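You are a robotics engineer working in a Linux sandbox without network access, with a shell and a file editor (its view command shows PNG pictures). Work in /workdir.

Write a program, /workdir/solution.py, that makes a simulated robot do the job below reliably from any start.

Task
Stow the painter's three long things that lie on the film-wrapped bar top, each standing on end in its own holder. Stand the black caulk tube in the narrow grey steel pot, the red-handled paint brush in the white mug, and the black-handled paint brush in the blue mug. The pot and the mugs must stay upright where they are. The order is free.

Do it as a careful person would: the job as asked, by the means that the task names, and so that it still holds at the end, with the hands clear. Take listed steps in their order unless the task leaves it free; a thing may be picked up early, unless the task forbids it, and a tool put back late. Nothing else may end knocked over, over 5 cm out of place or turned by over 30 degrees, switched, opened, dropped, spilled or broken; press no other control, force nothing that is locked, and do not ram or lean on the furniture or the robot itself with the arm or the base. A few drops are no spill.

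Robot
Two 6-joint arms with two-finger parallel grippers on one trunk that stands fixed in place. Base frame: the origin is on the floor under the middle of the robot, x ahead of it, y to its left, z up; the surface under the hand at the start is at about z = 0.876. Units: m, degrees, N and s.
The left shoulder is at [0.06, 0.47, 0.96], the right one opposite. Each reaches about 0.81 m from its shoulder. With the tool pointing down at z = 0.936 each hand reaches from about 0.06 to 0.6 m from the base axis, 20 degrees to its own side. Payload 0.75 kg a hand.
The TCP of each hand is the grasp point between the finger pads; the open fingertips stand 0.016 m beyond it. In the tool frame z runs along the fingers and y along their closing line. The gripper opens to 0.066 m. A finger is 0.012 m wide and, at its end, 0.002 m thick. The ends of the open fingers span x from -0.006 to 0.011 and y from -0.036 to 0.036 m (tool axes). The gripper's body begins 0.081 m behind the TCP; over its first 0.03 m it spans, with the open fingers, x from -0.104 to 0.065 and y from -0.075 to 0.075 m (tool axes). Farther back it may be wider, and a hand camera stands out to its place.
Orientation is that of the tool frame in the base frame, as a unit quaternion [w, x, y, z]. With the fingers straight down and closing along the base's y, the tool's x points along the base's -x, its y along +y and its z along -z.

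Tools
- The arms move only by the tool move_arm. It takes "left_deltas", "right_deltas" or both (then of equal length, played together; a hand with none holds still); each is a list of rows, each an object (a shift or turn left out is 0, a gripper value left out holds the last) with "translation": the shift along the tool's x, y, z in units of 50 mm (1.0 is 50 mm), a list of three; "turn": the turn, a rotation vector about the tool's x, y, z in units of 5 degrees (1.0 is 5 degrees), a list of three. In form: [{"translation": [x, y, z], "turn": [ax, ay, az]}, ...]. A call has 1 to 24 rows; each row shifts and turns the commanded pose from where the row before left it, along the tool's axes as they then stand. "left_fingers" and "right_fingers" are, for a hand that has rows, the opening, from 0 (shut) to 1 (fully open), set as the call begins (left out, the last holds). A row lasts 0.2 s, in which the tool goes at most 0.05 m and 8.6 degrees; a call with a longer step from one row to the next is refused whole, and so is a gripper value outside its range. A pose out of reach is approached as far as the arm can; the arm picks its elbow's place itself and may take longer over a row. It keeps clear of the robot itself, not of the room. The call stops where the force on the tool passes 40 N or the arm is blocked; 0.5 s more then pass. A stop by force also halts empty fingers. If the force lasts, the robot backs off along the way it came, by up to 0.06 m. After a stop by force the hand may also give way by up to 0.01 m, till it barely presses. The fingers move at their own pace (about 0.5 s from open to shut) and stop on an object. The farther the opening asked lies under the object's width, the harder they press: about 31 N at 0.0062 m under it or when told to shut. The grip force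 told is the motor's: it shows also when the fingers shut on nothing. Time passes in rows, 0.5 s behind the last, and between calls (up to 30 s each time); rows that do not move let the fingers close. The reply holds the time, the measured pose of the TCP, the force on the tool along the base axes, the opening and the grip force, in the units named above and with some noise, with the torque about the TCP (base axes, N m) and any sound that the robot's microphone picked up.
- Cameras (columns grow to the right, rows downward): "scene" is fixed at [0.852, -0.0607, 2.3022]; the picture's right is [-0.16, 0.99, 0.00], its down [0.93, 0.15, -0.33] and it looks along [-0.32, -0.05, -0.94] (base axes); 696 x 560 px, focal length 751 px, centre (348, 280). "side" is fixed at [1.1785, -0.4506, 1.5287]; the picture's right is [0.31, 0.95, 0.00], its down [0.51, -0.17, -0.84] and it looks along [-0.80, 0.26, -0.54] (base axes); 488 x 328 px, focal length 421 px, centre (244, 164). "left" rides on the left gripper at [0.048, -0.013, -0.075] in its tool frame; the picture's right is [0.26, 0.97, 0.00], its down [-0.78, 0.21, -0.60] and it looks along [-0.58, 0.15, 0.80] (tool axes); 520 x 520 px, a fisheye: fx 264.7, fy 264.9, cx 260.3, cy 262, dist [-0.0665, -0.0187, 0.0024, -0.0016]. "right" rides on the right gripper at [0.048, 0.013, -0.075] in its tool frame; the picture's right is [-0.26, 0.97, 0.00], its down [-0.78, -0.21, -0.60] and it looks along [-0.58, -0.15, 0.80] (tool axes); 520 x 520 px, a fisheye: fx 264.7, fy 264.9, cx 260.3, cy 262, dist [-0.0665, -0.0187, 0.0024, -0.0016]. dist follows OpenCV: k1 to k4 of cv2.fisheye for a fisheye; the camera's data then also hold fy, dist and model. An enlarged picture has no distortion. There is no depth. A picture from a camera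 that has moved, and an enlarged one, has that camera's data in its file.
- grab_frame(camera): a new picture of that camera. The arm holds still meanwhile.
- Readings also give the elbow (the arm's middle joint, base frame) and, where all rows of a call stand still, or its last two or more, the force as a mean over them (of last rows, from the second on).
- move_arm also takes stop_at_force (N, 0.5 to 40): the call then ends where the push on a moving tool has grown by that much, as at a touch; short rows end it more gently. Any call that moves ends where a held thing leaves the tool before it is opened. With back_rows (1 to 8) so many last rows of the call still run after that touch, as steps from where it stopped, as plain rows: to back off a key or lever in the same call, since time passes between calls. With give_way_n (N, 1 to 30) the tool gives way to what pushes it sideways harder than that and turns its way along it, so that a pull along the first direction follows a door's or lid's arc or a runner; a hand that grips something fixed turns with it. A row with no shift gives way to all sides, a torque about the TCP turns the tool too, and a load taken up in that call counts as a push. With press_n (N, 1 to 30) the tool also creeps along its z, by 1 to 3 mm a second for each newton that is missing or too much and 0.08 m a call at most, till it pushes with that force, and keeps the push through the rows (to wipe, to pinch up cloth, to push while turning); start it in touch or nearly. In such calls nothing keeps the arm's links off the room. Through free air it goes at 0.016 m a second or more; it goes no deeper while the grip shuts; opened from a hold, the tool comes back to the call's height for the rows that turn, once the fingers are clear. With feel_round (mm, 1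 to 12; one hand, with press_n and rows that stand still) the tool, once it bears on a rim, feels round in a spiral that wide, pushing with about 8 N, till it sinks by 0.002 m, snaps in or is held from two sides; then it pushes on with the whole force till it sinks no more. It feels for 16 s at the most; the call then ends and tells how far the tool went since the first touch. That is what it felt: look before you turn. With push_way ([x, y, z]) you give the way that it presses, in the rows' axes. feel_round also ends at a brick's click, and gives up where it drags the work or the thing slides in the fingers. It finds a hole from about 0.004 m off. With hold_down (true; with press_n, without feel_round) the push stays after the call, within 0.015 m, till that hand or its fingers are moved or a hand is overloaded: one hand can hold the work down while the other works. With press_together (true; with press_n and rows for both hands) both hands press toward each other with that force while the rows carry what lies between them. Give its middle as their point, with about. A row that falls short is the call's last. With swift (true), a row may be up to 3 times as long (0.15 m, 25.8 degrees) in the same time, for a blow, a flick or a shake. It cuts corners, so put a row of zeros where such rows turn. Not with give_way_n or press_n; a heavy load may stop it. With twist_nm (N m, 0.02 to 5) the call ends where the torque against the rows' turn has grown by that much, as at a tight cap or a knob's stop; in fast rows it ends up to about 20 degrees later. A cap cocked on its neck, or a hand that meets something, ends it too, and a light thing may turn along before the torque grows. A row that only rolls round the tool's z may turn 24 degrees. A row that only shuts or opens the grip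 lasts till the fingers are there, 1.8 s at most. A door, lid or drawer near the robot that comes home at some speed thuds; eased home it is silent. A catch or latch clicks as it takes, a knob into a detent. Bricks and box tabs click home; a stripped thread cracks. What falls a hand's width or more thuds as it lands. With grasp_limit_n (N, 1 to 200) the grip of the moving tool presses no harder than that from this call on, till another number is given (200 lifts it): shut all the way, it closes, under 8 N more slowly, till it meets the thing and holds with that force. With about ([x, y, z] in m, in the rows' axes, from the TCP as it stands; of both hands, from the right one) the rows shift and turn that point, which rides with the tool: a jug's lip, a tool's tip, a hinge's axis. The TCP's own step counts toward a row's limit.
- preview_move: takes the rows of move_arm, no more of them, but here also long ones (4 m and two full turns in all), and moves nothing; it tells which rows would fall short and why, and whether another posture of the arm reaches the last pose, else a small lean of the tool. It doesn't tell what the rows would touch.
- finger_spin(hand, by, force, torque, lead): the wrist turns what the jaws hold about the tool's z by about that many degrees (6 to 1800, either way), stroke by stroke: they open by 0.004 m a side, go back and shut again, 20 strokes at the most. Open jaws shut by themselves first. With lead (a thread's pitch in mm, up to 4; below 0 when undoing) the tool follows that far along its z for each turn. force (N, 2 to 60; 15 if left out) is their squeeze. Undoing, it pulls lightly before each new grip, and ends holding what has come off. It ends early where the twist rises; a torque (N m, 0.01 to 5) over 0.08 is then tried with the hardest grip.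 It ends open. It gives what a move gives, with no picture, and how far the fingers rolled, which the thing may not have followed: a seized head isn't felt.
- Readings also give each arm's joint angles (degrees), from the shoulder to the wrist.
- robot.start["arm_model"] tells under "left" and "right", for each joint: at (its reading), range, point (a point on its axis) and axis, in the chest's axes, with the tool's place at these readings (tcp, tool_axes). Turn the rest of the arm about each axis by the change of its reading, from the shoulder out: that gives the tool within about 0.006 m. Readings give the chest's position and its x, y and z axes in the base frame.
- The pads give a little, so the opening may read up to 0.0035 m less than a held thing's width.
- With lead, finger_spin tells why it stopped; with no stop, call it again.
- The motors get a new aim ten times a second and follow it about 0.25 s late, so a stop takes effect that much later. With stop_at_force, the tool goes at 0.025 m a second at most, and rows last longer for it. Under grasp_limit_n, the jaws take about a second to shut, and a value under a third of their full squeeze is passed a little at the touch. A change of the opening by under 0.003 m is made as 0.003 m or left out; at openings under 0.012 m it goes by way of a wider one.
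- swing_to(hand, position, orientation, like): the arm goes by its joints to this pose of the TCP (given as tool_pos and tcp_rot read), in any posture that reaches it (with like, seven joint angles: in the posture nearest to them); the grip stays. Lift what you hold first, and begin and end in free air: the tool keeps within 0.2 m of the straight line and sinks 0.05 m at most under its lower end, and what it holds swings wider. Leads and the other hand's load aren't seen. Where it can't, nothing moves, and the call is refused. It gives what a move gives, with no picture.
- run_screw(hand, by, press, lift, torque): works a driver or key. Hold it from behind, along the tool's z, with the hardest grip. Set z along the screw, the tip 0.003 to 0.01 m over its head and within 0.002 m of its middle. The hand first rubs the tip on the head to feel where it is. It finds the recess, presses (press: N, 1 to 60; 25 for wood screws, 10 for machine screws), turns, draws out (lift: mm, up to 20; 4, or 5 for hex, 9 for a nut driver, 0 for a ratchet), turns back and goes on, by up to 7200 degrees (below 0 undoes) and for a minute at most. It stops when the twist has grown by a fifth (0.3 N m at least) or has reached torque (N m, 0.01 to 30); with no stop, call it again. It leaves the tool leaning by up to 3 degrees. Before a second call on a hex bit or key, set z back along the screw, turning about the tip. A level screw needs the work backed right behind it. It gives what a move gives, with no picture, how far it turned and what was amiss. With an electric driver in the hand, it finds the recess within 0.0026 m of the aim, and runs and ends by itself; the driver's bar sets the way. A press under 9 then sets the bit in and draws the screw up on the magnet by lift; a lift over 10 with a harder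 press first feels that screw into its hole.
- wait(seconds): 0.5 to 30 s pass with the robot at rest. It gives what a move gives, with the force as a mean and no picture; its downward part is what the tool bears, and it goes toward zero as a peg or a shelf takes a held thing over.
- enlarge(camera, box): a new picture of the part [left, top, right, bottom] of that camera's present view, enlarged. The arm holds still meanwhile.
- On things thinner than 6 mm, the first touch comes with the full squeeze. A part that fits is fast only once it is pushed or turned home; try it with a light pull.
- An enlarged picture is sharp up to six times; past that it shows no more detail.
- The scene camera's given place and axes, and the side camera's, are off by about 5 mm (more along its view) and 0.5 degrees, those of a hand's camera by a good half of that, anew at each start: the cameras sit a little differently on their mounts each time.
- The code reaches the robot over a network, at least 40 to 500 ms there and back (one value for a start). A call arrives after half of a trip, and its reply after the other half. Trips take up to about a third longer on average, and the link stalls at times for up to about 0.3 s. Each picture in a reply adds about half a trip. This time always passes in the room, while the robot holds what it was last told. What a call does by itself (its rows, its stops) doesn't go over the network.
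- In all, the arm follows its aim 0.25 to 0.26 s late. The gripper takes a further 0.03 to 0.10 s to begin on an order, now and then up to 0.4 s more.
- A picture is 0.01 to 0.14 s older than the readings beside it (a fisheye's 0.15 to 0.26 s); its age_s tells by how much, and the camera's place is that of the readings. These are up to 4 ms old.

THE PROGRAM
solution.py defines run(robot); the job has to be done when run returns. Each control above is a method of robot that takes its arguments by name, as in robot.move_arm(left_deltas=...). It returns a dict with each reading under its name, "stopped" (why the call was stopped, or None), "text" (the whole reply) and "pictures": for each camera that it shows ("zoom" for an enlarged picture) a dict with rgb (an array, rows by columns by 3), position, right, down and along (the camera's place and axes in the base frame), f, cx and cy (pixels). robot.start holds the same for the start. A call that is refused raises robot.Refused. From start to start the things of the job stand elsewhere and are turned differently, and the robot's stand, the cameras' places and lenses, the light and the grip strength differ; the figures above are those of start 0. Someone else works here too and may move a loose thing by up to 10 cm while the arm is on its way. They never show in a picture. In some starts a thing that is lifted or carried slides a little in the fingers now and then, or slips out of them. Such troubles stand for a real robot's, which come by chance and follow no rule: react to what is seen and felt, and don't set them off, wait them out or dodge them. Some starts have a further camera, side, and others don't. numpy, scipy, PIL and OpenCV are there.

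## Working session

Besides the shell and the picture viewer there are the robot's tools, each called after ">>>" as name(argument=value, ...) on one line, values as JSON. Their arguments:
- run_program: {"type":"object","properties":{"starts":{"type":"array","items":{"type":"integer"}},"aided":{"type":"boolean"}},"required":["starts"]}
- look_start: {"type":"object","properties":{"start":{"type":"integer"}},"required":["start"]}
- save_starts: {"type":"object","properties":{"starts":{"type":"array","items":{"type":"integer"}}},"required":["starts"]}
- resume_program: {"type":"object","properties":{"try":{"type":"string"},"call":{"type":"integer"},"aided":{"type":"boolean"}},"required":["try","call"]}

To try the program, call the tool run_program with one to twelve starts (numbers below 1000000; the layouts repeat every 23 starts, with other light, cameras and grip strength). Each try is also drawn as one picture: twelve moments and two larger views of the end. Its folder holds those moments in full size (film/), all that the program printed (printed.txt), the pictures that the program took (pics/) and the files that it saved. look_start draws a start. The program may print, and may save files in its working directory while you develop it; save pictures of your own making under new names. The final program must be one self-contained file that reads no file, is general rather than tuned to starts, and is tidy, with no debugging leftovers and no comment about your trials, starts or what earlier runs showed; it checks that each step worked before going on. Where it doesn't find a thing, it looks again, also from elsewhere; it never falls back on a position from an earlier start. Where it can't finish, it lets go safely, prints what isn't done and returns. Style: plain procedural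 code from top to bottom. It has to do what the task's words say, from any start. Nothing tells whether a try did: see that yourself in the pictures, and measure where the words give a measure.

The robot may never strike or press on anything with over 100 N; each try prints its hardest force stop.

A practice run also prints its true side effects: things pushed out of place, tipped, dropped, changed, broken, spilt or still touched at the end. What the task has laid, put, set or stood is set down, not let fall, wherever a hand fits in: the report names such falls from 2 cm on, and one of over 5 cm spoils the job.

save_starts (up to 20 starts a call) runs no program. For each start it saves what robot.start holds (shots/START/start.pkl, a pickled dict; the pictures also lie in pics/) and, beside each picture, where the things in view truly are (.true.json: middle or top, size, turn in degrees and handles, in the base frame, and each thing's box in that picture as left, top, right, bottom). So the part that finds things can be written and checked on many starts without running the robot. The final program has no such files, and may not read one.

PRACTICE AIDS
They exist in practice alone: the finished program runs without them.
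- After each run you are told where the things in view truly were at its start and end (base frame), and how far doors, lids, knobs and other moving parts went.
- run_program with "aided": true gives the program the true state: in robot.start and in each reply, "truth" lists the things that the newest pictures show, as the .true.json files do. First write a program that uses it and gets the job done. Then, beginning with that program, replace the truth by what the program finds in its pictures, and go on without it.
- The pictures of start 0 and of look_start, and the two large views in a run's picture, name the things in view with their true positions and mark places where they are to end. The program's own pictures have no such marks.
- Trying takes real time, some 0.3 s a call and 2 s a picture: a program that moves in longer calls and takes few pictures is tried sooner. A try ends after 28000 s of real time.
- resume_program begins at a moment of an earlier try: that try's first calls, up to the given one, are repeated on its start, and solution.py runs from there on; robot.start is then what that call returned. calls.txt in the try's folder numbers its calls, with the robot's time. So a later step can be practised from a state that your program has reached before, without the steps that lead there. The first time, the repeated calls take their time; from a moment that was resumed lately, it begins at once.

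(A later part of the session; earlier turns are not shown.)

```bash
cd /workdir/work; sed -n 450,900p main.py
```

```text
    def window(at):
        i, j = np.clip(np.rint(at).astype(int) + pad, 0, 2 * pad)
        return plan[i:i + 2 * n[0] + 1, j:j + 2 * n[1] + 1]

    scores = []
    for pose in poses:
        _, at, normals, steps = drawn(view, kind, pose, onto_plan)
        contrast = np.array([(window(a - 0.9 * d) - window(a + 0.9 * d)) @ step
                             for a, d, step in zip(at, normals, steps.astype(np.float32))])
        seen = np.maximum(np.isfinite(contrast).sum(0), 0.6 * len(at))
        scores.append(np.nansum(np.clip(contrast, -0.5, 1), 0) / seen)
    scores, found = np.array(scores), []
    for _ in range(count):
        k, i, j = np.unravel_index(scores.argmax(), scores.shape)
        found.append((scores[k, i, j], shift([(i - n[0]) * cell, (j - n[1]) * cell, 0]) @ poses[k]))
        scores[:, max(i - 3, 0):i + 4, max(j - 3, 0):j + 4] = -1
    return found


def best_fit(views, kind, guesses, freedom, spans=COARSE, judge=likeness):
    fits = [fit(views, kind, guess, np.array(freedom), spans, judge) for guess in guesses]
    return max(fits, key=lambda result: result[0])


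def find_lying(view, kind, centre, half, angles, leeway):
    """A lying thing within a window; a brush may lie flat or on its edge. leeway: how well its height is known."""
    fits = []
    for roll, count in ((0, 8),) if kind == 'tube' else ((0, 8), (np.pi / 2, 4)):
        poses = [posed(kind, centre, heading(a)) @ turn(roll * EZ) for a in angles]
        guesses = [pose for _, pose in slide(view, kind, centre, half, poses, count)]
        shifts = (0.02, leeway, 0.02) if roll else (leeway, 0.02, 0.02)
        fits.append(best_fit([view], kind, guesses, (*shifts, 0.09, 0.09, 8 * leeway)))
    return max(fits, key=lambda result: result[0])


def find_upright(view, kind, centres, half, leeway):
    """An upright thing whose key point lies within a window about one of the centres."""
    found = [hit for centre in centres
             for hit in slide(view, kind, centre, (half, half), [posed(kind, centre, EZ, EX)], 2, 0.003)]
    guesses = [pose for _, pose in sorted(found, key=lambda hit: -hit[0])[:5]]
    freedom = (0.02, 0.02, leeway, 5 * leeway, 5 * leeway, 0)
    score, pose = best_fit([view], kind, guesses, freedom)
    rim = key_point(kind, pose)
    tilted = [turn(tilt * heading(a), rim) @ posed(kind, rim, EZ, EX)
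              for tilt in np.arange(0.06, 18 * leeway, 0.06) for a in np.arange(0, 6.2, 0.06 / tilt)]
    fits = [fit([view], kind, guess, np.array(freedom), COARSE[1:]) for guess in [pose] + tilted]
    # A hidden edge counts like a chance one here, so that a tilt gains nothing by hiding a faint edge.
    return max(fits, key=lambda result: (result[0] - 0.2) * trace(view, kind, result[1], 0.002)['usable'].mean())


def with_handle(view, kind, pose):
    """A mug's pose, spun so that x points at its handle. A handle not seen is taken to be behind the mug."""
    view = hiding_thing(view, kind, pose)
    bow = np.array([[0.052 + 0.015 * np.cos(a), 0, 0.05 + 0.027 * np.sin(a)] for a in np.linspace(-2, 2, 15)])
    spun = [pose @ turn(a * EZ) for a in np.radians(np.arange(0, 360, 6))]
    shares = np.array([colour_share(view, place(p, bow), 'blue' if kind == 'blue' else 'pale') or 0 for p in spun])
    shares = sum(np.roll(shares, k) for k in (-1, 0, 1)) / 3
    behind = [p[:3, 0] @ unit(p[:3, 3] - view['position']) for p in spun]
    return spun[np.argmax(shares if shares.max() > 0.35 else behind)]


def find_ring(view, poses):
    """Of these poses of the tube next to the camera, the one whose ring covers the yellow best: score and pose."""
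    bow = RADIUS['tube'] * np.array([heading(a) for a in np.linspace(-0.8, 0.8, 13)])
    yellow = [np.nansum(has_colour(view, carried(poses, bow + (RING + z) * EZ), 'yellow'), -1) / len(bow)
              for z in (-0.0024, 0.0024, -0.0041, 0.0041, -0.007, 0.007)]
    scores = (yellow[0] + yellow[1] - sum(yellow[2:]) / 2) / 2
    return scores.max(), poses[scores.argmax()]


def find_foot(view, pose):
    """Swing the tube about its ring till its foot lies on a thin bright line: score and pose."""
    swings = np.radians([(a, b, 0) for a in np.arange(-3, 3.1, 0.25) for b in np.arange(-18, 18, 0.08)])
    poses = pose @ shift(RING * EZ) @ frame(Rotation.from_rotvec(swings).as_matrix()) @ shift(-RING * EZ)
    bow = arc(place(inv(pose), view['position']), 0, RADIUS['tube'], True, (0, 0), None, 25)[0][0]
    line, inside, outside = (sample(view['features'], project(view, carried(poses, bow + z * EZ)))
                             for z in (0.005, 0.017, -0.007))
    ridge = (line - np.maximum(inside, outside))[..., 0].clip(0, 0.25).mean(-1) / 0.25
    return ridge.max(), poses[ridge.argmax()]


def find_standing(view, kind, pose, face):
    """A thing that leans on the rim of its holder, which stands at pose. face: where its x pointed when let go."""
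    holder, guesses = HOME[kind], []
    reach, leans = (0.003, [2]) if kind == 'tube' else (BORE[holder] - 0.008, np.arange(6, 56, 7))
    for a, lean in itertools.product(np.radians(np.arange(0, 360, 20)), np.radians(leans)):
        axis = np.cos(lean) * EZ + np.sin(lean) * heading(a)
        inside = min((LENGTH[holder] - FLOOR[holder]) / np.cos(lean), 2 * reach / np.sin(lean))
        key = LENGTH[holder] * EZ + reach * heading(a) + (KEY[kind] - inside) * axis
        guesses += [pose @ posed(kind, key, axis, toward) for toward in (face, heading(a))]
    mouth = place(pose, BORE[holder] * CIRCLE + LENGTH[holder] * EZ)
    clear = hiding_thing(view, holder, pose)['clear'] + view['clear'] - hiding(view, mouth, 0)['clear']
    return best_fit([dict(view, clear=clear)], kind, guesses, (0.005, 0.005, 0.004, 0.05, 0.05, 0.3))


def find_broom(view):
    """The broom whose handle leans in over the far edge of the bar."""
    guesses = []
    for y in (-0.4, 0, 0.4):
        centre = np.array([0.68, y, TOP + 0.1])
        poses = [posed('broom', centre, unit(heading(a) - 1.15 * EZ)) for a in np.radians(np.arange(-90, 91, 5))]
        guesses += [pose for _, pose in slide(view, 'broom', centre, (0.2, 0.2), poses, 2)]
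    return best_fit([view], 'broom', guesses, (0.015, 0.015, 0.015, 0.1, 0.1, 0))


# ---------------------------------------------------------------- the arms

def shoulder(hand):
    return np.array([0.06, -0.47 * SIDE[hand], 0.96])


def forward(hand, q):
    """The tool's poses and the elbow's places for an array of joint angles."""
    base = spin(EZ, SIDE[hand] * q[..., 0])
    elbow = shoulder(hand) + UPPER_ARM * (base @ spin(EY, q[..., 1] + ELBOW_OFFSET))[..., 2]
    fore = base @ spin(EY, q[..., 1] + q[..., 2])
    R = fore @ spin(EZ, SIDE[hand] * q[..., 3]) @ spin(EY, q[..., 4]) @ spin(EZ, SIDE[hand] * q[..., 5])
    return frame(R, elbow + FOREARM * fore[..., 2] + WRIST * R[..., 2]), elbow


def inverse(hand, T):
    """The joint angles for an array of tool poses. A pose out of reach gives a straight elbow."""
    w = T[..., :3, 3] - WRIST * T[..., :3, 2] - shoulder(hand)
    d = np.clip(np.linalg.norm(w, axis=-1), 0.05, UPPER_ARM + FOREARM - 1e-6)
    swing, pitch = np.arctan2(w[..., 1], w[..., 0]), np.arctan2(np.hypot(w[..., 0], w[..., 1]), w[..., 2])
    upper = pitch - np.arccos((UPPER_ARM ** 2 + d * d - FOREARM ** 2) / (2 * UPPER_ARM * d)) - ELBOW_OFFSET
    fore = pitch + np.arccos((FOREARM ** 2 + d * d - UPPER_ARM ** 2) / (2 * FOREARM * d))
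    M = np.swapaxes(spin(EZ, swing) @ spin(EY, fore), -1, -2) @ T[..., :3, :3]
    return np.stack([SIDE[hand] * swing, upper, fore - upper, SIDE[hand] * np.arctan2(M[..., 1, 2], M[..., 0, 2]),
                     np.arccos(np.clip(M[..., 2, 2], -1, 1)), SIDE[hand] * np.arctan2(M[..., 2, 1], -M[..., 2, 0])], -1)


def slack(q):
    """How far each joint is from its limits. The wrist bends less with the gripper's motor on the inside."""
    room = np.minimum(q - LOW, HIGH - q)
    room[..., 4] = np.minimum(room[..., 4], HIGH[4] - 0.45 * np.maximum(-np.cos(q[..., 5]), 0) - q[..., 4])
    return room


def tool_pose(job, hand):
    w, x, y, z = job.now[hand + '_tcp_rot']
    return frame(Rotation.from_quat([x, y, z, w]).as_matrix(), job.now[hand + '_tool_pos'])


def held_pose(job, hand):
    return tool_pose(job, hand) @ inv(job.grip)


def wrist_point(job, hand):
    return place(tool_pose(job, hand), -WRIST * EZ)


def joint_angles(job, hand):
    return np.radians(np.delete(job.now[hand + '_joint angles'], 2))


def links(job, hand):
    """The arm as it stands, as cylinders: start, end, radius."""
    tool, elbow = forward(hand, joint_angles(job, hand))
    wrist, tip, motor, camera = place(tool, np.array([[0, 0, -WRIST], [0, 0, 0.02], [-0.115, 0, -0.1], [0.07, 0, -0.1]]))
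    return [(shoulder(hand), elbow, 0.05), (elbow, wrist, 0.045), (wrist, tip, 0.045), (motor, camera, 0.04),
            (*place(tool, np.array([[0, -0.08, -0.085], [0, 0.08, -0.085]])), 0.035)]


# ---------------------------------------------------------------- planning

def obstacles(job, hand, but=()):
    """What the hand has to keep clear of, as cylinders: start, end, radius."""
    found = [(place(pose, x * EX + z0 * EZ), place(pose, x * EX + z1 * EZ), radius)
             for kind, pose in job.poses.items() if kind not in but for z0, z1, radius, x in BODY[kind]]
    for kind in job.missing & {'black', 'red'} & set(job.poses):
        if at_home(job, kind, job.poses[kind]):
            # Not having been seen, it may lean any way in its mug.
            rim = key_point(HOME[kind], job.poses[HOME[kind]])
            found.append((rim + 0.04 * EZ, rim + 0.13 * EZ, 0.08))
    for other in SIDE:
        found.append((shoulder(other) - 0.15 * EZ, shoulder(other) + 0.03 * EZ, 0.075))
        if other != hand:
            found += [(a, b, radius + 0.02) for a, b, radius in links(job, other)]
    return found


def load_balls(kind, grip):
    """Balls in the tool frame that cover a held thing."""
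    return np.array([[*place(inv(grip), z * EZ), radius] for z0, z1, radius, _ in BODY[kind]
                     for z in np.linspace(z0 + radius / 2, z1 - radius / 2, int((z1 - z0) / 0.03) + 1)])


def carried(tools, balls):
    return balls[:, :3] @ np.swapaxes(tools[..., :3, :3], -1, -2) + tools[..., None, :3, 3]


def clearance(centres, radii, cylinders):
    """The least gap between the balls and the cylinders."""
    least = np.full(centres.shape[:-1], 1.0)
    for a, b, radius in cylinders:
        d, length = centres - a, np.linalg.norm(b - a)
        along = d @ (b - a) / length
        out = np.sqrt(np.maximum(np.einsum('...i,...i', d, d) - along ** 2, 0)) - radius
        beyond = np.abs(along - length / 2) - length / 2
        gap = np.hypot(np.maximum(out, 0), np.maximum(beyond, 0)) + np.minimum(np.maximum(out, beyond), 0)
        least = np.minimum(least, gap)
    return (least - radii).min(-1)


def straying(job, centres, radii):
    """How far the balls reach into unknown room: past the outermost things on the bar, or behind the arms."""
    ys = [key_point(kind, pose)[1] for kind, pose in job.poses.items()] or [0]
    past = np.maximum(min(ys) - 0.04 - centres[..., 1], centres[..., 1] - max(ys) - 0.07) + radii
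    return np.maximum(np.minimum(past, centres[..., 0] + radii - 0.45), radii - centres[..., 0]).clip(0).max(-1)


def hazard(job, hand, q, cylinders, load=None):
    """For an array of postures: a cost for strain and closeness, the least gap and the least joint slack."""
    tools, elbow = forward(hand, q)
    balls = HAND if load is None else np.vstack([HAND, load])
    wrist = tools[..., :3, 3] - WRIST * tools[..., :3, 2]
    centres = np.concatenate([carried(tools, balls), np.stack([elbow, (elbow + wrist) / 2], -2)], -2)
    radii = np.append(balls[:, 3], (0.045, 0.04))
    gap = clearance(centres[..., :-2, :], radii[:-2], cylinders)
    gap = np.minimum(gap, clearance(centres[..., -1:, :], radii[-1:], cylinders))
    gap = np.minimum(gap, (centres[..., 2] - radii).min(-1) - TOP + 0.02 * (load is None))
    room = slack(q)
    strain = np.exp(-np.maximum(room / np.radians([5, 4, 6, 6, 7, 6]), -3)).sum(-1)
    strain += 0.4 * np.exp((np.radians(45) - q[..., 2]) / np.radians(14))
    cost = strain + 3 * np.exp(-np.maximum(gap, -0.04) / 0.013) + (straying(job, centres, radii) / 0.02) ** 2
    return cost, gap, room.min(-1)


def sequence_cost(job, hand, tools, cylinders):
    """The cost of sequences of tool poses (second last array axes) that straight moves will join."""
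    q = inverse(hand, tools)
    cost, gap, room = hazard(job, hand, q, cylinders)
    jump = np.abs(np.diff(q, axis=-2)).max((-1, -2))
    return np.where((room.min(-1) > 0) & (gap.min(-1) > 0) & (jump < 1), cost.mean(-1) + jump ** 2, np.inf)


def grip_for(kind, tilt):
    """The tool's pose in the thing's frame, with the fingers tilted toward its foot."""
    return frame(np.stack([EZ, EY, -EX], -1), GRIP_AT[kind] * EZ) @ turn(-tilt * EY) @ shift(-GRIP_DEPTH[kind] * EZ)


def raised(hand, tool, height):
    """The tool's pose that much higher, leaning away from the shoulder where the reach calls for it."""
    tool = shift(height * EZ) @ tool
    axis = unit(np.cross(tool[:3, 3] - shoulder(hand), EZ))
    leaning = np.array([turn(axis * lean, tool[:3, 3]) @ tool for lean in np.radians(np.arange(0, 36, 3))])
    return leaning[np.argmax(np.minimum(inverse(hand, leaning)[:, 2], np.radians(36)))]


def approach(hand, pose, grip, distance):
    """The tool's pose drawn back from the grip by this distance."""
    tool = pose @ grip @ shift(-distance * EZ)
    return tool if upright(pose) else raised(hand, tool, 0)


def pick_cost(job, hand, kind, pose, grip):
    tools = np.array([approach(hand, pose, grip, LOOK), approach(hand, pose, grip, LOOK / 2), pose @ grip])
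    leaned = np.linalg.norm(difference(approach(hand, pose, grip, 0), pose @ grip)[1])
    return sequence_cost(job, hand, tools, obstacles(job, hand, [kind])) + 8 * leaned


def seat_for(kind, azimuth, lean):
    """The thing's pose in its holder's frame: the hand comes from azimuth, and the thing leans toward it."""
    face = heading(azimuth)
    axis = np.cos(lean) * EZ + np.sin(lean) * face
    return posed(kind, FLOOR[HOME[kind]] * EZ - 0.044 * np.tan(lean) * face + KEY[kind] * axis, axis, face)


def peek(hand, kind):
    """The tool's step aside that lets its camera see the holder past a thick thing."""
    return shift(np.array([0, 0.065 * SIDE[hand], -0.02]) * (kind == 'tube'))


def best_seat(job, hand, kind, grip):
    """The cheapest way to stand a thing, gripped like this, in its holder: cost and seat.

    A brush is set down leaning, if possible away from the hand, so that it comes to rest on that side.
    """
    holder = HOME[kind]
    ways = list(itertools.product(np.radians(np.arange(0, 360, 4)), np.radians([0] if kind == 'tube' else [-11, 11])))
    seats = np.array([seat_for(kind, *way) for way in ways])
    seated = shift(job.poses[holder][:3, 3]) @ seats @ grip
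    over = shift((LENGTH[holder] + HOVER) * EZ) @ seated
    tools = np.stack([over @ peek(hand, kind), over, shift(0.06 * EZ) @ seated, seated, seated @ shift(-BACK_OFF * EZ)], 1)
    cost = sequence_cost(job, hand, tools, obstacles(job, hand, [kind, holder]))
    cost += 0.3 * (seated[:, 2, 2] > -0.05) + 2.5 * (np.array(ways)[:, 1] > 0)
    return cost.min(), seats[cost.argmin()]


def best_grip(job, kind, pose):
    """The cheapest way to take a thing at pose to its holder, or else to take it at all. Ways tried before cost more.

    Returns the cost, the hand, the grip and the side of the thing that the hand comes from.
    """
    def option(hand, grip, extra):
        costs = [pick_cost(job, hand, kind, facing(kind, pose, face), grip) for face in faces]
        repeats = sum(hand == used and np.allclose(grip, tried) for used, tried in job.tried[kind])
        return min(costs) + extra + 0.5 * repeats, hand, grip, faces[np.argmin(costs)]

    options, faces = [], CIRCLE if upright(pose) else [EZ]
    for hand, tilt in itertools.product(SIDE, TILTS):
        cost, _, grip, face = option(hand, grip_for(kind, np.radians(tilt)), ((tilt - 15) / 20) ** 2)
        if np.isfinite(cost):
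            cost += min(best_seat(job, hand, kind, grip)[0], DETOUR)
        options.append((cost, hand, grip, face))
    if not upright(pose) and min(cost for cost, *_ in options) > DETOUR:
        for hand, tilt, at, way in itertools.product(SIDE, np.radians(TILTS), SPARE_AT[kind], (0, np.pi)):
            grip = shift(at * EZ) @ turn(way * EX) @ shift(-GRIP_AT[kind] * EZ) @ grip_for(kind, tilt)
            options.append(option(hand, grip, DETOUR + 20 * abs(at - GRIP_AT[kind])))
    return min(options, key=lambda option: option[0])


def free_spots(job, hand, kind):
    """Lying poses for a thing that are clear of the others and within the part of the bar known to be there."""
    known = cv2.convexHull(np.array(job.ground, np.float32))
    cylinders, balls = obstacles(job, hand, [kind]), load_balls(kind, np.eye(4))
    spots = np.array([posed(kind, np.array([x, y, level(kind, False)]), heading(a)) for x in np.arange(0.33, 0.7, 0.04)
                      for y in np.arange(-0.48, 0.5, 0.04) for a in np.radians(np.arange(0, 360, 30))])
    spots = spots[clearance(carried(spots, balls), balls[:, 3], cylinders) > 0.015]
    return [spot for spot in spots if all(cv2.pointPolygonTest(known, end[:2].tolist(), True) > 0.01
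                                          for end in place(spot, np.outer([0, 0.21], EZ)))]


def route(job, hand, goal):
    """Tool poses along a smooth curve of the joints that keeps clear of everything."""
    start, end = joint_angles(job, hand), inverse(hand, goal)
    cylinders, rng = obstacles(job, hand, [job.held]), np.random.default_rng(0)
    load = load_balls(job.held, job.grip) if job.held else None
    _, gaps, rooms = hazard(job, hand, np.array([start, end]), cylinders, load)
    least_gap, least_room = min(0.02, gaps.min() - 0.002), min(0, rooms[0])

    def curves(bends, count):
        t = (1 - np.cos(np.linspace(0, np.pi, count)[:, None])) / 2
        return start + t * (end - start) + sum(4 * t ** (k + 1) * (1 - t) ** (3 - k) * bends[:, None, k] for k in range(3))

    def costs(bends):
        q = curves(bends, 30)
        tips = forward(hand, q)[0][..., :3, 3]
        cost, gap, _ = hazard(job, hand, q, cylinders, load)
        cost = cost.mean(-1) + 0.3 * cost[:, 6:-6].max(-1) + 300 * (least_gap - gap.min(-1)).clip(0)
        cost += 1.2 * (np.diff(q, axis=1) ** 2).sum((1, 2)) + 2 * np.linalg.norm(np.diff(tips, axis=1), axis=-1).sum(-1)
        if load is not None:
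            cost += (((tips[:, [0, -1], 0].min() - 0.02 - tips[..., 0]).clip(0) / 0.05) ** 2).mean(-1)
        return cost

    for width in (0.5, 1, 1.5):
        elite, spread = np.zeros((1, 3, 6)), width * np.tile([0.6, 0.6, 0.8, 1.0, 0.8, 1.0], (3, 1))
        for _ in range(10):
            bends = np.vstack([elite, elite.mean(0) + spread * rng.standard_normal((160, 3, 6))])
            elite = bends[np.argsort(costs(bends))[:16]]
            spread = 0.4 * spread + 0.6 * elite.std(0)
        q = curves(elite[:1], 300)[0]
        _, gap, room = hazard(job, hand, q, cylinders, load)
        if gap.min() > least_gap - 0.003 and room.min() > least_room - 0.03:
            return forward(hand, q)[0]
    raise Setback('no clear way for the %s arm' % hand)


# ---------------------------------------------------------------- moving

def follow(job, hand, poses, pace):
    """Move along poses that begin where the tool stands. Tells whether it went the whole way."""
    steps = [difference(a, b) for a, b in zip(poses, poses[1:])]
    effort = np.cumsum([0] + [max(np.linalg.norm(d) / 0.025, np.linalg.norm(w) / 0.1) for d, w in steps]) / pace
    marks = np.searchsorted(effort, np.linspace(0, effort[-1], int(effort[-1]) + 2))
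    steps = [difference(poses[a], poses[b]) for a, b in zip(marks, marks[1:])]
    rows = [{'translation': (d / 0.05).tolist(), 'turn': (np.degrees(w) / 5).tolist()} for d, w in steps] + [STILL]
    for first in range(0, len(rows), 24):
        job.now = job.robot.move_arm(**{hand + '_deltas': rows[first:first + 24]})
        if job.held and job.now[hand + '_width'] < 0.006:
            kind, job.held = job.held, None
            job.poses[kind] = held_pose(job, hand)
            job.missing.add(kind)
            raise Setback('the %s slipped out of the fingers' % NAME[kind])
        if job.now['stopped']:
            return False
    return True


def move(job, hand, goal, pace):
    """Move straight to goal."""
    start = tool_pose(job, hand)
    d, w = difference(start, goal)
    return follow(job, hand, [start @ shift(t * d) @ turn(t * w) for t in np.linspace(0, 1, 80)], pace)


def settle(job, hand, goal, tolerance, pace=0.5):
    """Move straight to goal, and go on adding what the soft, sticking joints fall short by. Returns the rest."""
    added = np.zeros(3)
    for count in range(8):
        tool = tool_pose(job, hand)
        miss = (goal - tool)[:3, 3]
        added += miss * (count > 0)
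        close = np.linalg.norm(miss * [1, 1, 0.5]) < tolerance
        if close and np.linalg.norm(difference(tool, goal)[1]) < 8 * tolerance or np.linalg.norm(added) > 0.045:
            break
        move(job, hand, goal, pace)
    return np.linalg.norm(miss)


def lift(job, hand):
    """Raise a held thing that is close to the bar, a little away from its neighbours."""
    tool, load = tool_pose(job, hand), load_balls(job.held, job.grip)
    if (carried(tool, load)[:, 2] - load[:, 3]).min() < TOP + 0.03:
        lifts = np.array([raised(hand, shift(aside * heading(a)) @ tool, 0.06)
                          for aside in (0, 0.015) for a in np.radians(np.arange(0, 360, 45))])
        costs = hazard(job, hand, inverse(hand, lifts), obstacles(job, hand, [job.held]), load)[0]
        settle(job, hand, lifts[costs.argmin()], 0.006, pace=0.4)


def travel(job, hand, goal):
    """Go to goal by a clear way, and more slowly each time the arm is stopped."""
    for pace in (1, 0.6, 0.4, 0.3):
        if job.held:
            lift(job, hand)
        if follow(job, hand, route(job, hand, goal), pace):
            break
    if np.linalg.norm(difference(tool_pose(job, hand), goal)[0]) > 0.06 or settle(job, hand, goal, 0.006) > 0.025:
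        raise Setback('the %s hand did not get where it should' % hand)


def creep(job, hand, goal, tolerance, tip=np.zeros(3), way=-1):
    """Go down (or up) to goal in short steps, keeping the tip, a point in the tool frame, plumb with its goal.

    Returns how far short it ends. It stops at a touch from below, and where the hand does not follow at all.
    """
    trail, idle, touch = 0, 0, False
    for _ in range(50):
        tool = tool_pose(job, hand)
        miss = place(goal, tip) - place(tool, tip)
        aside, short = np.linalg.norm(miss[:2]), way * miss[2]
        if aside < tolerance and short < 0.002 + min(trail, 0.03) / 5 or touch or trail > 0.06 or idle > 11:
            break
        step = np.clip(short + 0.002, 0, 4 * tolerance) * (aside < 1.5 * tolerance)
        move(job, hand, shift(way * (step - short) * EZ) @ goal, 0.25)
        gone = way * (tool_pose(job, hand) - tool)[2, 3]
        trail, idle = max(trail + step - gone, 0), 0 if step else idle + 1
        touch = way < 0 and job.now[hand + '_force'][2] > TOUCH and gone < 0.002 + step / 2
    return short


def ease(job, hand, limit):
    """Raise the aim till the hand presses down with no more than limit, but not so far that it lifts."""
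    height = tool_pose(job, hand)[2, 3]
    for _ in range(6):
        force = job.now[hand + '_force'][2]
        if force < limit or tool_pose(job, hand)[2, 3] > height + 0.001:
            break
        move(job, hand, shift(max((force - limit) / 2500, 0.003) * EZ) @ tool_pose(job, hand), 0.25)
```

```bash
cd /workdir/work; sed -n 900,1400p main.py
```

```text
        move(job, hand, shift(max((force - limit) / 2500, 0.003) * EZ) @ tool_pose(job, hand), 0.25)


def set_fingers(job, hand, opening):
    for _ in range(3):
        job.now = job.robot.move_arm(**{hand + '_deltas': [STILL] * 4, hand + '_fingers': opening})
        if not job.now['stopped']:
            break


def let_go(job, hand):
    """Open the fingers and draw them straight back, as far as the arm's joints allow."""
    job.held = None
    set_fingers(job, hand, 1)
    goals = np.array([tool_pose(job, hand) @ shift(-back * EZ) for back in np.linspace(BACK_OFF, 0.05, 7)])
    settle(job, hand, goals[np.argmax(slack(inverse(hand, goals)).min(-1).clip(max=0))], 0.008, pace=0.4)


def park(job, hand):
    """Bring an empty hand back over the robot's own platform, out of the cameras' way."""
    if tool_pose(job, hand)[2, 3] < TOP + 0.07:
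        let_go(job, hand)
    elif job.now[hand + '_width'] < 0.06:
        set_fingers(job, hand, 1)
    goal = frame(spin(EZ, SIDE[hand]) @ np.diag([-1, 1, -1]), (0.14, -0.2 * SIDE[hand], 1.1))
    if np.linalg.norm(difference(tool_pose(job, hand), goal)[0]) > 0.03:
        travel(job, hand, goal)


# ---------------------------------------------------------------- looking

def grab(job, camera):
    return prepare(job.robot.grab_frame(camera=camera)['pictures'][camera], job.gains.get(camera, 1))


def without_gripper(job, hand, view):
    finger = FINGER + job.now[hand + '_width'] / 2 * EY
    for corners in (finger, finger * [1, -1, 1], RAIL):
        view = hiding(view, place(tool_pose(job, hand), corners), 3)
    return view


def colour_gains(job, camera):
    """The gains that take out a camera's colour cast, judged at the start by the grey gripper or the bar's wood."""
    view = prepare(job.robot.start['pictures'][camera])
    if camera in SIDE:
        rgb = view['rgb'][without_gripper(job, camera, view)['clear'] < view['clear']]
        colour, tint = rgb[rgb.mean(-1) < np.percentile(rgb.mean(-1), 60)].mean(0), GRIPPER_TINT
    else:
        bar = np.array([[[x, y, TOP] for x in np.arange(0.35, 0.62, 0.01) for y in np.arange(-0.3, 0.35, 0.01)]])
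        colour, tint = np.median(sample(view['rgb'].astype(np.float32), project(view, bar))[0], 0), WOOD_TINT
    return tint * (colour.mean() / colour)


def hand_view(job, hand):
    """A picture from the hand's camera, less what the gripper itself covers."""
    return without_gripper(job, hand, grab(job, hand))


def close_view(job, hand, view, point, radius):
    """An enlarged part of the hand camera's view: what lies within radius of point."""
    half = radius * view['f'] / np.linalg.norm(point - view['position'])
    middle = np.clip(project(view, point), half, len(view['rgb']) - half)
    box = np.concatenate([middle - half, middle + half]).astype(int).tolist()
    picture = job.robot.enlarge(camera=hand, box=box)['pictures']['zoom']
    return without_gripper(job, hand, prepare(picture, job.gains[hand]))


def fixed_view(job, camera):
    """A picture from a fixed camera, less what the arms cover."""
    view = grab(job, camera)
    if camera == 'scene':
        view['position'] = view['position'] + job.offset
    cube = np.array(list(itertools.product((-0.8, 0.8), repeat=3)))
    for a, b, radius in links(job, 'left') + links(job, 'right'):
        view = hiding(view, np.vstack([a + radius * cube, b + radius * cube]))
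    return view


def search_near(view, kind, pose, half, leeway):
    """Look for a thing within half of where it was."""
    if kind in BORE:
        return find_upright(view, kind, [key_point(kind, pose)], half, leeway)
    if upright(pose):
        steps = np.linspace(-half, half, int(half / 0.005) + 1)
        guesses = [shift([x, y, z]) @ pose for x in steps for y in steps for z in (-leeway, 0, leeway)]
        return best_fit([view], kind, guesses, (0.01, 0.01, leeway, 4 * leeway, 4 * leeway, 0))
    angles = np.arctan2(pose[1, 2], pose[0, 2]) + np.radians(np.arange(-12, 13, 4))
    return find_lying(view, kind, key_point(kind, pose), (half, half), angles, leeway)


def search_bar(view, kind, standing=False):
    """Look for a thing anywhere on the bar."""
    if kind in BORE or standing:
        centres = [np.array([x, y, level(kind, True)])
                   for x in np.arange(0.3, 0.8, 0.14) for y in np.arange(-0.63, 0.64, 0.14)]
        return find_upright(view, kind, centres, 0.07, 0.003)
    centre = np.array([0.52, 0, level(kind, False)])
    return find_lying(view, kind, centre, (0.28, 0.68), np.radians(np.arange(0, 360, 4)), 0.003)


def at_home(job, kind, pose):
    """Whether a thing at pose is upright and in or over its holder."""
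    return (HOME.get(kind) in job.poses and upright(pose)
            and np.hypot(*(pose - job.poses[HOME[kind]])[:2, 3]) < RADIUS[HOME[kind]] + 0.015)


def taken(job, kind, pose):
    """Whether this is a holder at a place where another one is known to stand."""
    return kind in BORE and any(np.hypot(*(pose - job.poses[other])[:2, 3]) < 0.06
                                for other in set(BORE) - job.missing)


def survey(job, view, kinds=KINDS):
    """Bring the places of these things up to date, and note which are missing. Tells whether one has moved."""
    def note(kind, pose):
        job.poses[kind] = with_handle(view, kind, pose) if kind in ('blue', 'white') else pose
        job.missing.discard(kind)
        job.ground += [point[:2] for point in place(pose, np.outer([0, 0.21 * (kind in HOME)], EZ))]
        return hiding_thing(view, kind, pose)

    before = dict(job.poses)
    kinds = [kind for kind in KINDS if kind in kinds and kind != job.held
             and not any(kind in (thing, HOME[thing]) for thing in job.stowed)]
    for kind in set(KINDS) - set(kinds) - job.missing:
        view = hiding_thing(view, kind, job.poses[kind])
    for kind in kinds:
        if kind not in job.missing and trace(view, kind, before[kind], 0.002)['usable'].mean() > 0.65:
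            rise = level(kind, upright(before[kind])) - key_point(kind, before[kind])[2]
            score, pose = search_near(view, kind, shift(rise * EZ) @ before[kind], 0.02, 0.003)
            if score > SURE:
                view = note(kind, pose)
            else:
                job.missing.add(kind)
    for kind, standing in [(kind, False) for kind in kinds] + [('tube', True)]:
        if kind in kinds and kind in job.missing:
            score, pose = search_bar(view, kind, standing)
            if score > SURE and not at_home(job, kind, pose) and not taken(job, kind, pose):
                view = note(kind, pose)
    if 'broom' not in job.poses:
        score, pose = find_broom(view)
        if score > SURE:
            job.poses['broom'] = pose
    return any(np.linalg.norm((before[kind] - job.poses[kind])[:3, 3]) > 0.02 for kind in before)


def find_things(job):
    """Survey the bar with both arms out of the way, and look from elsewhere for whatever is missing."""
    for hand in SIDE:
        park(job, hand)
    view = fixed_view(job, 'scene')
    for kind in list(job.stowed):
        if search_bar(view, kind)[0] > SURE + 0.08:
            job.stowed.remove(kind)
            job.missing |= {kind, HOME[kind]}
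    survey(job, view)
    for kind in HOME:
        if kind in job.missing and kind in job.poses and upright(job.poses[kind]):
            look_into(job, kind)
    if job.missing and 'side' in job.robot.start['pictures']:
        survey(job, fixed_view(job, 'side'), job.missing)
    for hand, aside in itertools.product(SIDE, (0.12, 0.32)):
        if job.missing:
            outward = turn(np.radians(-50) * EY) @ frame(np.diag([1, -1, -1]))
            travel(job, hand, shift([0.4, -aside * SIDE[hand], 1.2]) @ outward)
            survey(job, hand_view(job, hand), job.missing)
            park(job, hand)


def find_again(job, hand, kind, spots):
    """Look for a thing about where it was, from one tool pose after the other. Returns the picture and its pose."""
    for spot in spots:
        settle(job, hand, spot, 0.006)
        view = hand_view(job, hand)
        rest = hiding_thing(view, job.held, held_pose(job, hand)) if job.held else view
        score, pose = search_near(rest, kind, job.poses[kind], 0.06, 0.012)
        if score > 0.35:
            return view, pose
    job.missing.add(kind)
    survey(job, rest, [kind])
    raise Setback('the %s is not where it was' % NAME[kind])


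def correct_scene(job, kind, pose):
    """The hand's camera has found a thing at pose: shift the scene camera's findings part of the way toward it."""
    job.errors[kind] = job.offset + (key_point(kind, pose) - key_point(kind, job.poses[kind])) * [1, 1, 0]
    change = np.clip(sum(job.errors.values()) / (len(job.errors) + 1), -0.015, 0.015) - job.offset
    job.offset = job.offset + change
    job.poses = {other: shift(change) @ job.poses[other] for other in job.poses}


def see_held(job, hand, view):
    """Measure the grip as it is now: the thing may have slid or swung in the fingers. Tells whether it was seen."""
    kind, tool = job.held, tool_pose(job, hand)
    if kind == 'tube':
        swung = [tool @ inv(grip_for(kind, tilt)) for tilt in np.radians(np.arange(-25, 41))]
        ring, pose = find_ring(view, np.array([pose @ shift(slid * EZ) for pose in swung
                                               for slid in np.arange(-0.06, 0.03, 0.0007)]))
        close = close_view(job, hand, view, pose[:3, 3], 0.07)
        foot, pose = find_foot(close, pose)
        _, pose = best_fit([view, close], kind, [pose], (0.003, 0.003, 0.003, 0.02, 0.02, 0), FINE[1:] * 2)
        seen = min(ring, foot) > 0.4
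    else:
        guesses = [tool @ inv(grip_for(kind, tilt)) @ shift(slid * EZ) for tilt in np.radians(np.arange(-25, 36, 5))
                   for slid in np.arange(-0.03, 0.035, 0.01)]
        score, pose = best_fit([view], kind, guesses, (0.004, 0.003, 0.008, 0.03, 0.08, 0.05), judge=edge_match)
        seen = score > 0.45
    if seen:
        job.poses[kind], job.grip = pose, inv(pose) @ tool
    return seen


def in_place(view, kind, pose, stretch, tolerance):
    """Whether the edges along this stretch of a thing lie where the pose puts them."""
    edge = trace(view, kind, pose, 0.004)
    part = (edge['points'][:, 2] > stretch[0]) & (edge['points'][:, 2] < stretch[1]) & (edge['strength'] > 0.5)
    return part.sum() > 4 and np.median(np.abs(edge['offset'] / edge['scale'])[part]) < tolerance


def sighted(job, hand):
    """Where the hand's camera should now see the holder that it sighted last.

    A holder seems to lean by as much as the hand's attitude is off its reading, and so seems to drift as it moves.
    """
    pose, wrist = job.sight
    return shift(np.cross(wrist_point(job, hand) - wrist, np.cross(EZ, pose[:3, 2]))) @ pose


def holder_view(job, hand, view, pose):
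    """An enlarged picture of the held thing's holder at pose: all of it, and less what that thing covers."""
    holder = HOME[job.held]
    close = close_view(job, hand, view, key_point(holder, pose) - 0.015 * EZ, RADIUS[holder] + 0.03)
    return close, hiding_thing(close, job.held, held_pose(job, hand))


def see_standing(job, hand, kind, pose):
    """Look whether a thing stands in its holder, which is about at pose. If so, note it as stowed."""
    holder, view = HOME[kind], hand_view(job, hand)
    _, pose = search_near(hiding_thing(view, kind, job.poses[kind]), holder, pose, 0.025, 0.012)
    score, thing = find_standing(view, kind, pose, unit(view['position'] - pose[:3, 3]) @ pose[:3, :3])
    seat = inv(pose) @ thing
    if score > 0.4 and seat[2, 3] < 0.025 and seat[2, 2] > np.cos(np.radians(40)):
        job.poses[kind] = shift(job.poses[holder][:3, 3]) @ seat
        job.missing -= {kind, holder}
        job.stowed.append(kind)


def look_into(job, kind):
    """Look with a hand's camera, from up to two sides, whether a thing that went missing stands in its holder."""
    holder, grip = job.poses[HOME[kind]], grip_for(kind, np.radians(15))
    job.poses[kind] = shift(holder[:3, 3]) @ seat_for(kind, 0, 0)
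    spots = np.array([job.poses[kind] @ turn(a * EZ) @ grip @ shift(-0.13 * EZ) for a in np.radians(np.arange(0, 360, 10))])
    for _ in range(2):
        costs = {hand: hazard(job, hand, inverse(hand, spots), obstacles(job, hand))[0] for hand in SIDE}
        hand = min(SIDE, key=lambda hand: costs[hand].min())
        if kind in job.missing and costs[hand].min() < 3:
            spot = spots[costs[hand].argmin()]
            travel(job, hand, spot)
            see_standing(job, hand, kind, holder)
            park(job, hand)
            spots = spots[spots[:, :3, 2] @ spot[:3, 2] < 0.7]


# ---------------------------------------------------------------- the steps

def tip_over(job, hand, kind):
    """Roll a brush that stands on its edge so far that it falls flat when the fingers open."""
    tool = tool_pose(job, hand)
    below = tool[:3, 3] * [1, 1, 0] + TOP * EZ
    goals = np.array([shift(0.008 * EZ) @ turn(roll * job.poses[kind][:3, 2], below) @ tool for roll in (-0.6, 0.6)])
    costs = hazard(job, hand, inverse(hand, goals), obstacles(job, hand, [kind]))[0]
    move(job, hand, goals[costs.argmin()], 0.5)
    let_go(job, hand)


def pick(job, hand, kind, grip, face):
    """Take a thing from the bar."""
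    spot = approach(hand, facing(kind, job.poses[kind], face), grip, LOOK)
    travel(job, hand, spot)
    if survey(job, fixed_view(job, 'scene')):
        raise Setback('something on the bar was moved')
    pose = facing(kind, find_again(job, hand, kind, [spot])[1], face)
    for distance in (0.07, 0.05) if upright(pose) else (0.06, 0.032):
        settle(job, hand, approach(hand, pose, grip, distance), 0.003)
        view = hand_view(job, hand)
        _, seen = search_near(view, kind, pose, 0.015, 0.012)
        if edge_match(view, kind, seen) < 0.3 or np.linalg.norm(key_point(kind, seen) - key_point(kind, pose)) > 0.014:
            raise Setback('the %s is not where it was' % NAME[kind])
        pose = facing(kind, seen, face)
    correct_scene(job, kind, pose)
    if slack(inverse(hand, pose @ grip)).min() < -0.07:
        raise Setback('the %s hand does not reach the %s' % (hand, NAME[kind]))
    if upright(pose):
        short = [settle(job, hand, approach(hand, pose, grip, distance), 0.003, 0.3) for distance in (0.025, 0)][-1]
    else:
        # A flat brush needs the fingertips right down on the film.
        deeper = 0.008 * (kind != 'tube')
        short = creep(job, hand, shift(-deeper * EZ) @ pose @ grip, 0.002) - deeper
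        ease(job, hand, 10)
    if short > 0.01:
        raise Setback('the fingers do not get round the %s' % NAME[kind])
    set_fingers(job, hand, 0)
    width = job.now[hand + '_width']
    if kind != 'tube' and 0.008 < width < 0.018:
        tip_over(job, hand, kind)
        raise Setback('the %s stood on its edge' % NAME[kind])
    half = RADIUS[kind] if kind == 'tube' else np.interp(grip[2, 3], HANDLE[:, 2], HANDLE[:, 1])
    if abs(width - 2 * half + 0.001) > 0.007:
        raise Setback('the fingers missed the %s' % NAME[kind])
    job.held, job.grip = kind, grip


def carry(job, hand):
    """Bring the held thing upright over its holder, and sight that holder. Returns the seat."""
    kind, holder, grip = job.held, HOME[job.held], job.grip
    lift(job, hand)
    job.poses[kind] = held_pose(job, hand)
    survey(job, fixed_view(job, 'scene'))
    cost, seat = best_seat(job, hand, kind, grip)
    if not np.isfinite(cost):
        raise Setback('the %s hand does not reach the %s' % (hand, NAME[holder]))
    over = shift(job.poses[holder][:3, 3] + (LENGTH[holder] + HOVER) * EZ) @ seat @ grip @ peek(hand, kind)
    travel(job, hand, over)
    if not see_held(job, hand, hand_view(job, hand)):
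        raise Setback('the %s is not seen where the fingers should hold it' % NAME[kind])
    slid, swung = map(np.linalg.norm, difference(grip, job.grip))
    if slid > 0.012 or swung > np.radians(6):
        raise Setback('the %s moved in the fingers' % NAME[kind])
    if survey(job, fixed_view(job, 'scene')):
        raise Setback('something on the bar was moved')
    view, pose = find_again(job, hand, holder, [over @ shift(aside * SIDE[hand] * EY) for aside in (0, 0.03, 0.06)])
    error = (key_point(holder, pose) - key_point(holder, job.poses[holder])) * [1, 1, 0]
    if np.linalg.norm(error) > 0.012:
        settle(job, hand, shift(error) @ over, 0.005)
        view = hand_view(job, hand)
    score, pose = search_near(holder_view(job, hand, view, pose)[1], holder, pose, 0.015, 0.012)
    if score < 0.45:
        raise Setback('the %s is not seen clearly' % NAME[holder])
    job.sight = pose, wrist_point(job, hand)
    return seat


def insert(job, hand, seat):
    """Lower the held thing into its holder till it stands on the bottom, or take it out again."""
    def goal_for(gap):
        pose = sighted(job, hand)
        height = place(inv(pose) @ tool_pose(job, hand), tip)[2] - FLOOR[holder]
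        return shift((depth + gap - height) * EZ) @ pose @ shift(height * EZ) @ seat @ job.grip

    kind, holder, tip = job.held, HOME[job.held], inv(job.grip)[:3, 3]
    depth = LENGTH[holder] - FLOOR[holder]
    for gap, tolerance in STAGES[kind]:
        if creep(job, hand, goal_for(gap), tolerance, tip) > 0.01:
            break
        view, pose = hand_view(job, hand), sighted(job, hand)
        close, rest = holder_view(job, hand, view, pose)
        guesses = [pose] + [shift(0.009 * way) @ pose for way in CIRCLE[::2] if gap > 0]
        score, pose = best_fit([rest], holder, guesses, (0.004, 0.004, 0.002, 0.005, 0.005, 0), (0.008, 0.005) + FINE)
        steady = in_place(view, kind, held_pose(job, hand), (GRIP_AT[kind] - 0.02, 0.2), 0.7 * tolerance)
        if kind == 'tube' and gap > 0:
            steady &= in_place(close, kind, held_pose(job, hand), (-0.001, 0.011), tolerance + 0.0003)
        if score > 0.3 and steady:
            job.sight = pose, wrist_point(job, hand)
        elif gap > 0 or score < 0.2 and gap > -0.04:
            break
    else:
        if creep(job, hand, goal_for(-depth - 0.015), 0.003, tip) < 0.028:
            return
    creep(job, hand, goal_for(HOVER), 0.003, tip, way=1)
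    raise Setback('the %s did not go into the %s' % (NAME[kind], NAME[holder]))


def release(job, hand):
    """Ease the push on a thing that has been set down, and let go of it."""
    job.poses[job.held] = held_pose(job, hand)
    ease(job, hand, 3)
    let_go(job, hand)


def stand(job, hand):
    """Stand the held thing in its holder, and check that it stays there."""
    kind = job.held
    seat = carry(job, hand)
    try:
        insert(job, hand, seat)
        release(job, hand)
    except Setback:
        if job.held:
            raise
        let_go(job, hand)
    job.missing.add(kind)
    see_standing(job, hand, kind, sighted(job, hand))
    if kind in job.missing:
        raise Setback('the %s is not seen standing in the %s' % (NAME[kind], NAME[HOME[kind]]))


def lay_down(job, hand):
    """Lay the held thing on a free part of the bar, if possible where it can be taken to its holder from."""
    kind, options = job.held, []
    for spot in free_spots(job, hand, kind):
        cost = pick_cost(job, hand, kind, spot, job.grip)
        if np.isfinite(cost):
            options.append((cost, spot))
    options = sorted(options, key=lambda option: option[0])[:40]
    options = [(cost + min(best_grip(job, kind, spot)[0], 99), spot) for cost, spot in options]
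    for _, spot in sorted(options, key=lambda option: option[0])[:4]:
        try:
            travel(job, hand, raised(hand, spot @ job.grip, 0.05))
            settle(job, hand, shift(0.025 * EZ) @ spot @ job.grip, 0.004)
            break
        except Setback:
            if not job.held:
                raise
    tool = tool_pose(job, hand)
    creep(job, hand, shift((TOP - tool[2, 3]) * EZ) @ tool, 0.003)
    job.missing.add(kind)
    release(job, hand)


def run(robot):
    job = SimpleNamespace(robot=robot, now=robot.start, poses={}, missing=set(KINDS), ground=[], errors={},
                          offset=np.zeros(3), tried={kind: [] for kind in HOME}, held=None, grip=None, sight=None,
                          stowed=[])
    job.gains = {camera: colour_gains(job, camera) for camera in ('scene', *SIDE)}
    patience = 0
    for count in range(STEPS + 10):
        try:
            if job.held and patience > 0 and count < STEPS:
                patience -= 1
                stand(job, hand)
            elif job.held:
                lay_down(job, hand)
            else:
                find_things(job)
                left = [kind for kind in HOME if kind not in job.stowed and len(job.tried[kind]) < PICKS
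                        and not job.missing & {kind, HOME[kind]}]
                if not left or count >= STEPS:
                    break
                kind = min(left, key=lambda kind: len(job.tried[kind]) // 2)
                cost, hand, grip, face = best_grip(job, kind, job.poses[kind])
                job.tried[kind].append((hand, grip))
                patience = STANDS if cost < DETOUR else 0
                if not np.isfinite(cost):
                    raise Setback('neither hand can get at the %s' % NAME[kind])
                pick(job, hand, kind, grip, face)
        except (Setback, robot.Refused) as setback:
            print('Setback: %s.' % setback)
    for kind in HOME:
        done = 'Done' if kind in job.stowed else 'NOT done'
        print('%s: the %s in the %s.' % (done, NAME[kind], NAME[HOME[kind]]))
```

```bash
cd /workdir; ls runs | tail -3; ls runs/025* | head -40; ls runs/025*/*113* | head -30; cat work/tr2.py; awk 'length>120{print FILENAME": "FNR": "length}' work/main.py
```

```text
025_start21
025_start6
025_start9
runs/025_start108:
calls.txt
film
film.png
log.pkl
pics
printed.txt
solution.py

runs/025_start112:
calls.txt
film
film.png
log.pkl
pics
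printed.txt
solution.py

runs/025_start113:
calls.txt
film
film.png
log.pkl
pics
printed.txt
solution.py

runs/025_start114:
calls.txt
film
film.png
log.pkl
pics
printed.txt
solution.py

runs/025_start115:
calls.txt
film
film.png
from lg import *
L=[e for e in pickle.load(open(rundir(sys.argv[1])+'/log.pkl','rb')) if e[0]=='call']; now={}; last=None
for e in L:
    now={**now,**e[4]}
    if e[4].get('truth'):
        t=[t for t in e[4]['truth'] if t['name'].startswith(sys.argv[2]) and 'centre' in t]
        if t:
            t=t[0]; k=(t['centre'],t['yaw'],t['tilt'])
            if k!=last: print(e[1],e[2],e[3].get('camera',''),'t',now['time_s'],k,t['foot_top_z'],'L',now['left_tool_pos'],'R',now['right_tool_pos'])
            last=k
work/main.py: 610: 121
work/main.py: 735: 123
work/main.py: 785: 123
work/main.py: 1151: 124ls: cannot access 'runs/025*/*113*': No such file or directory
```

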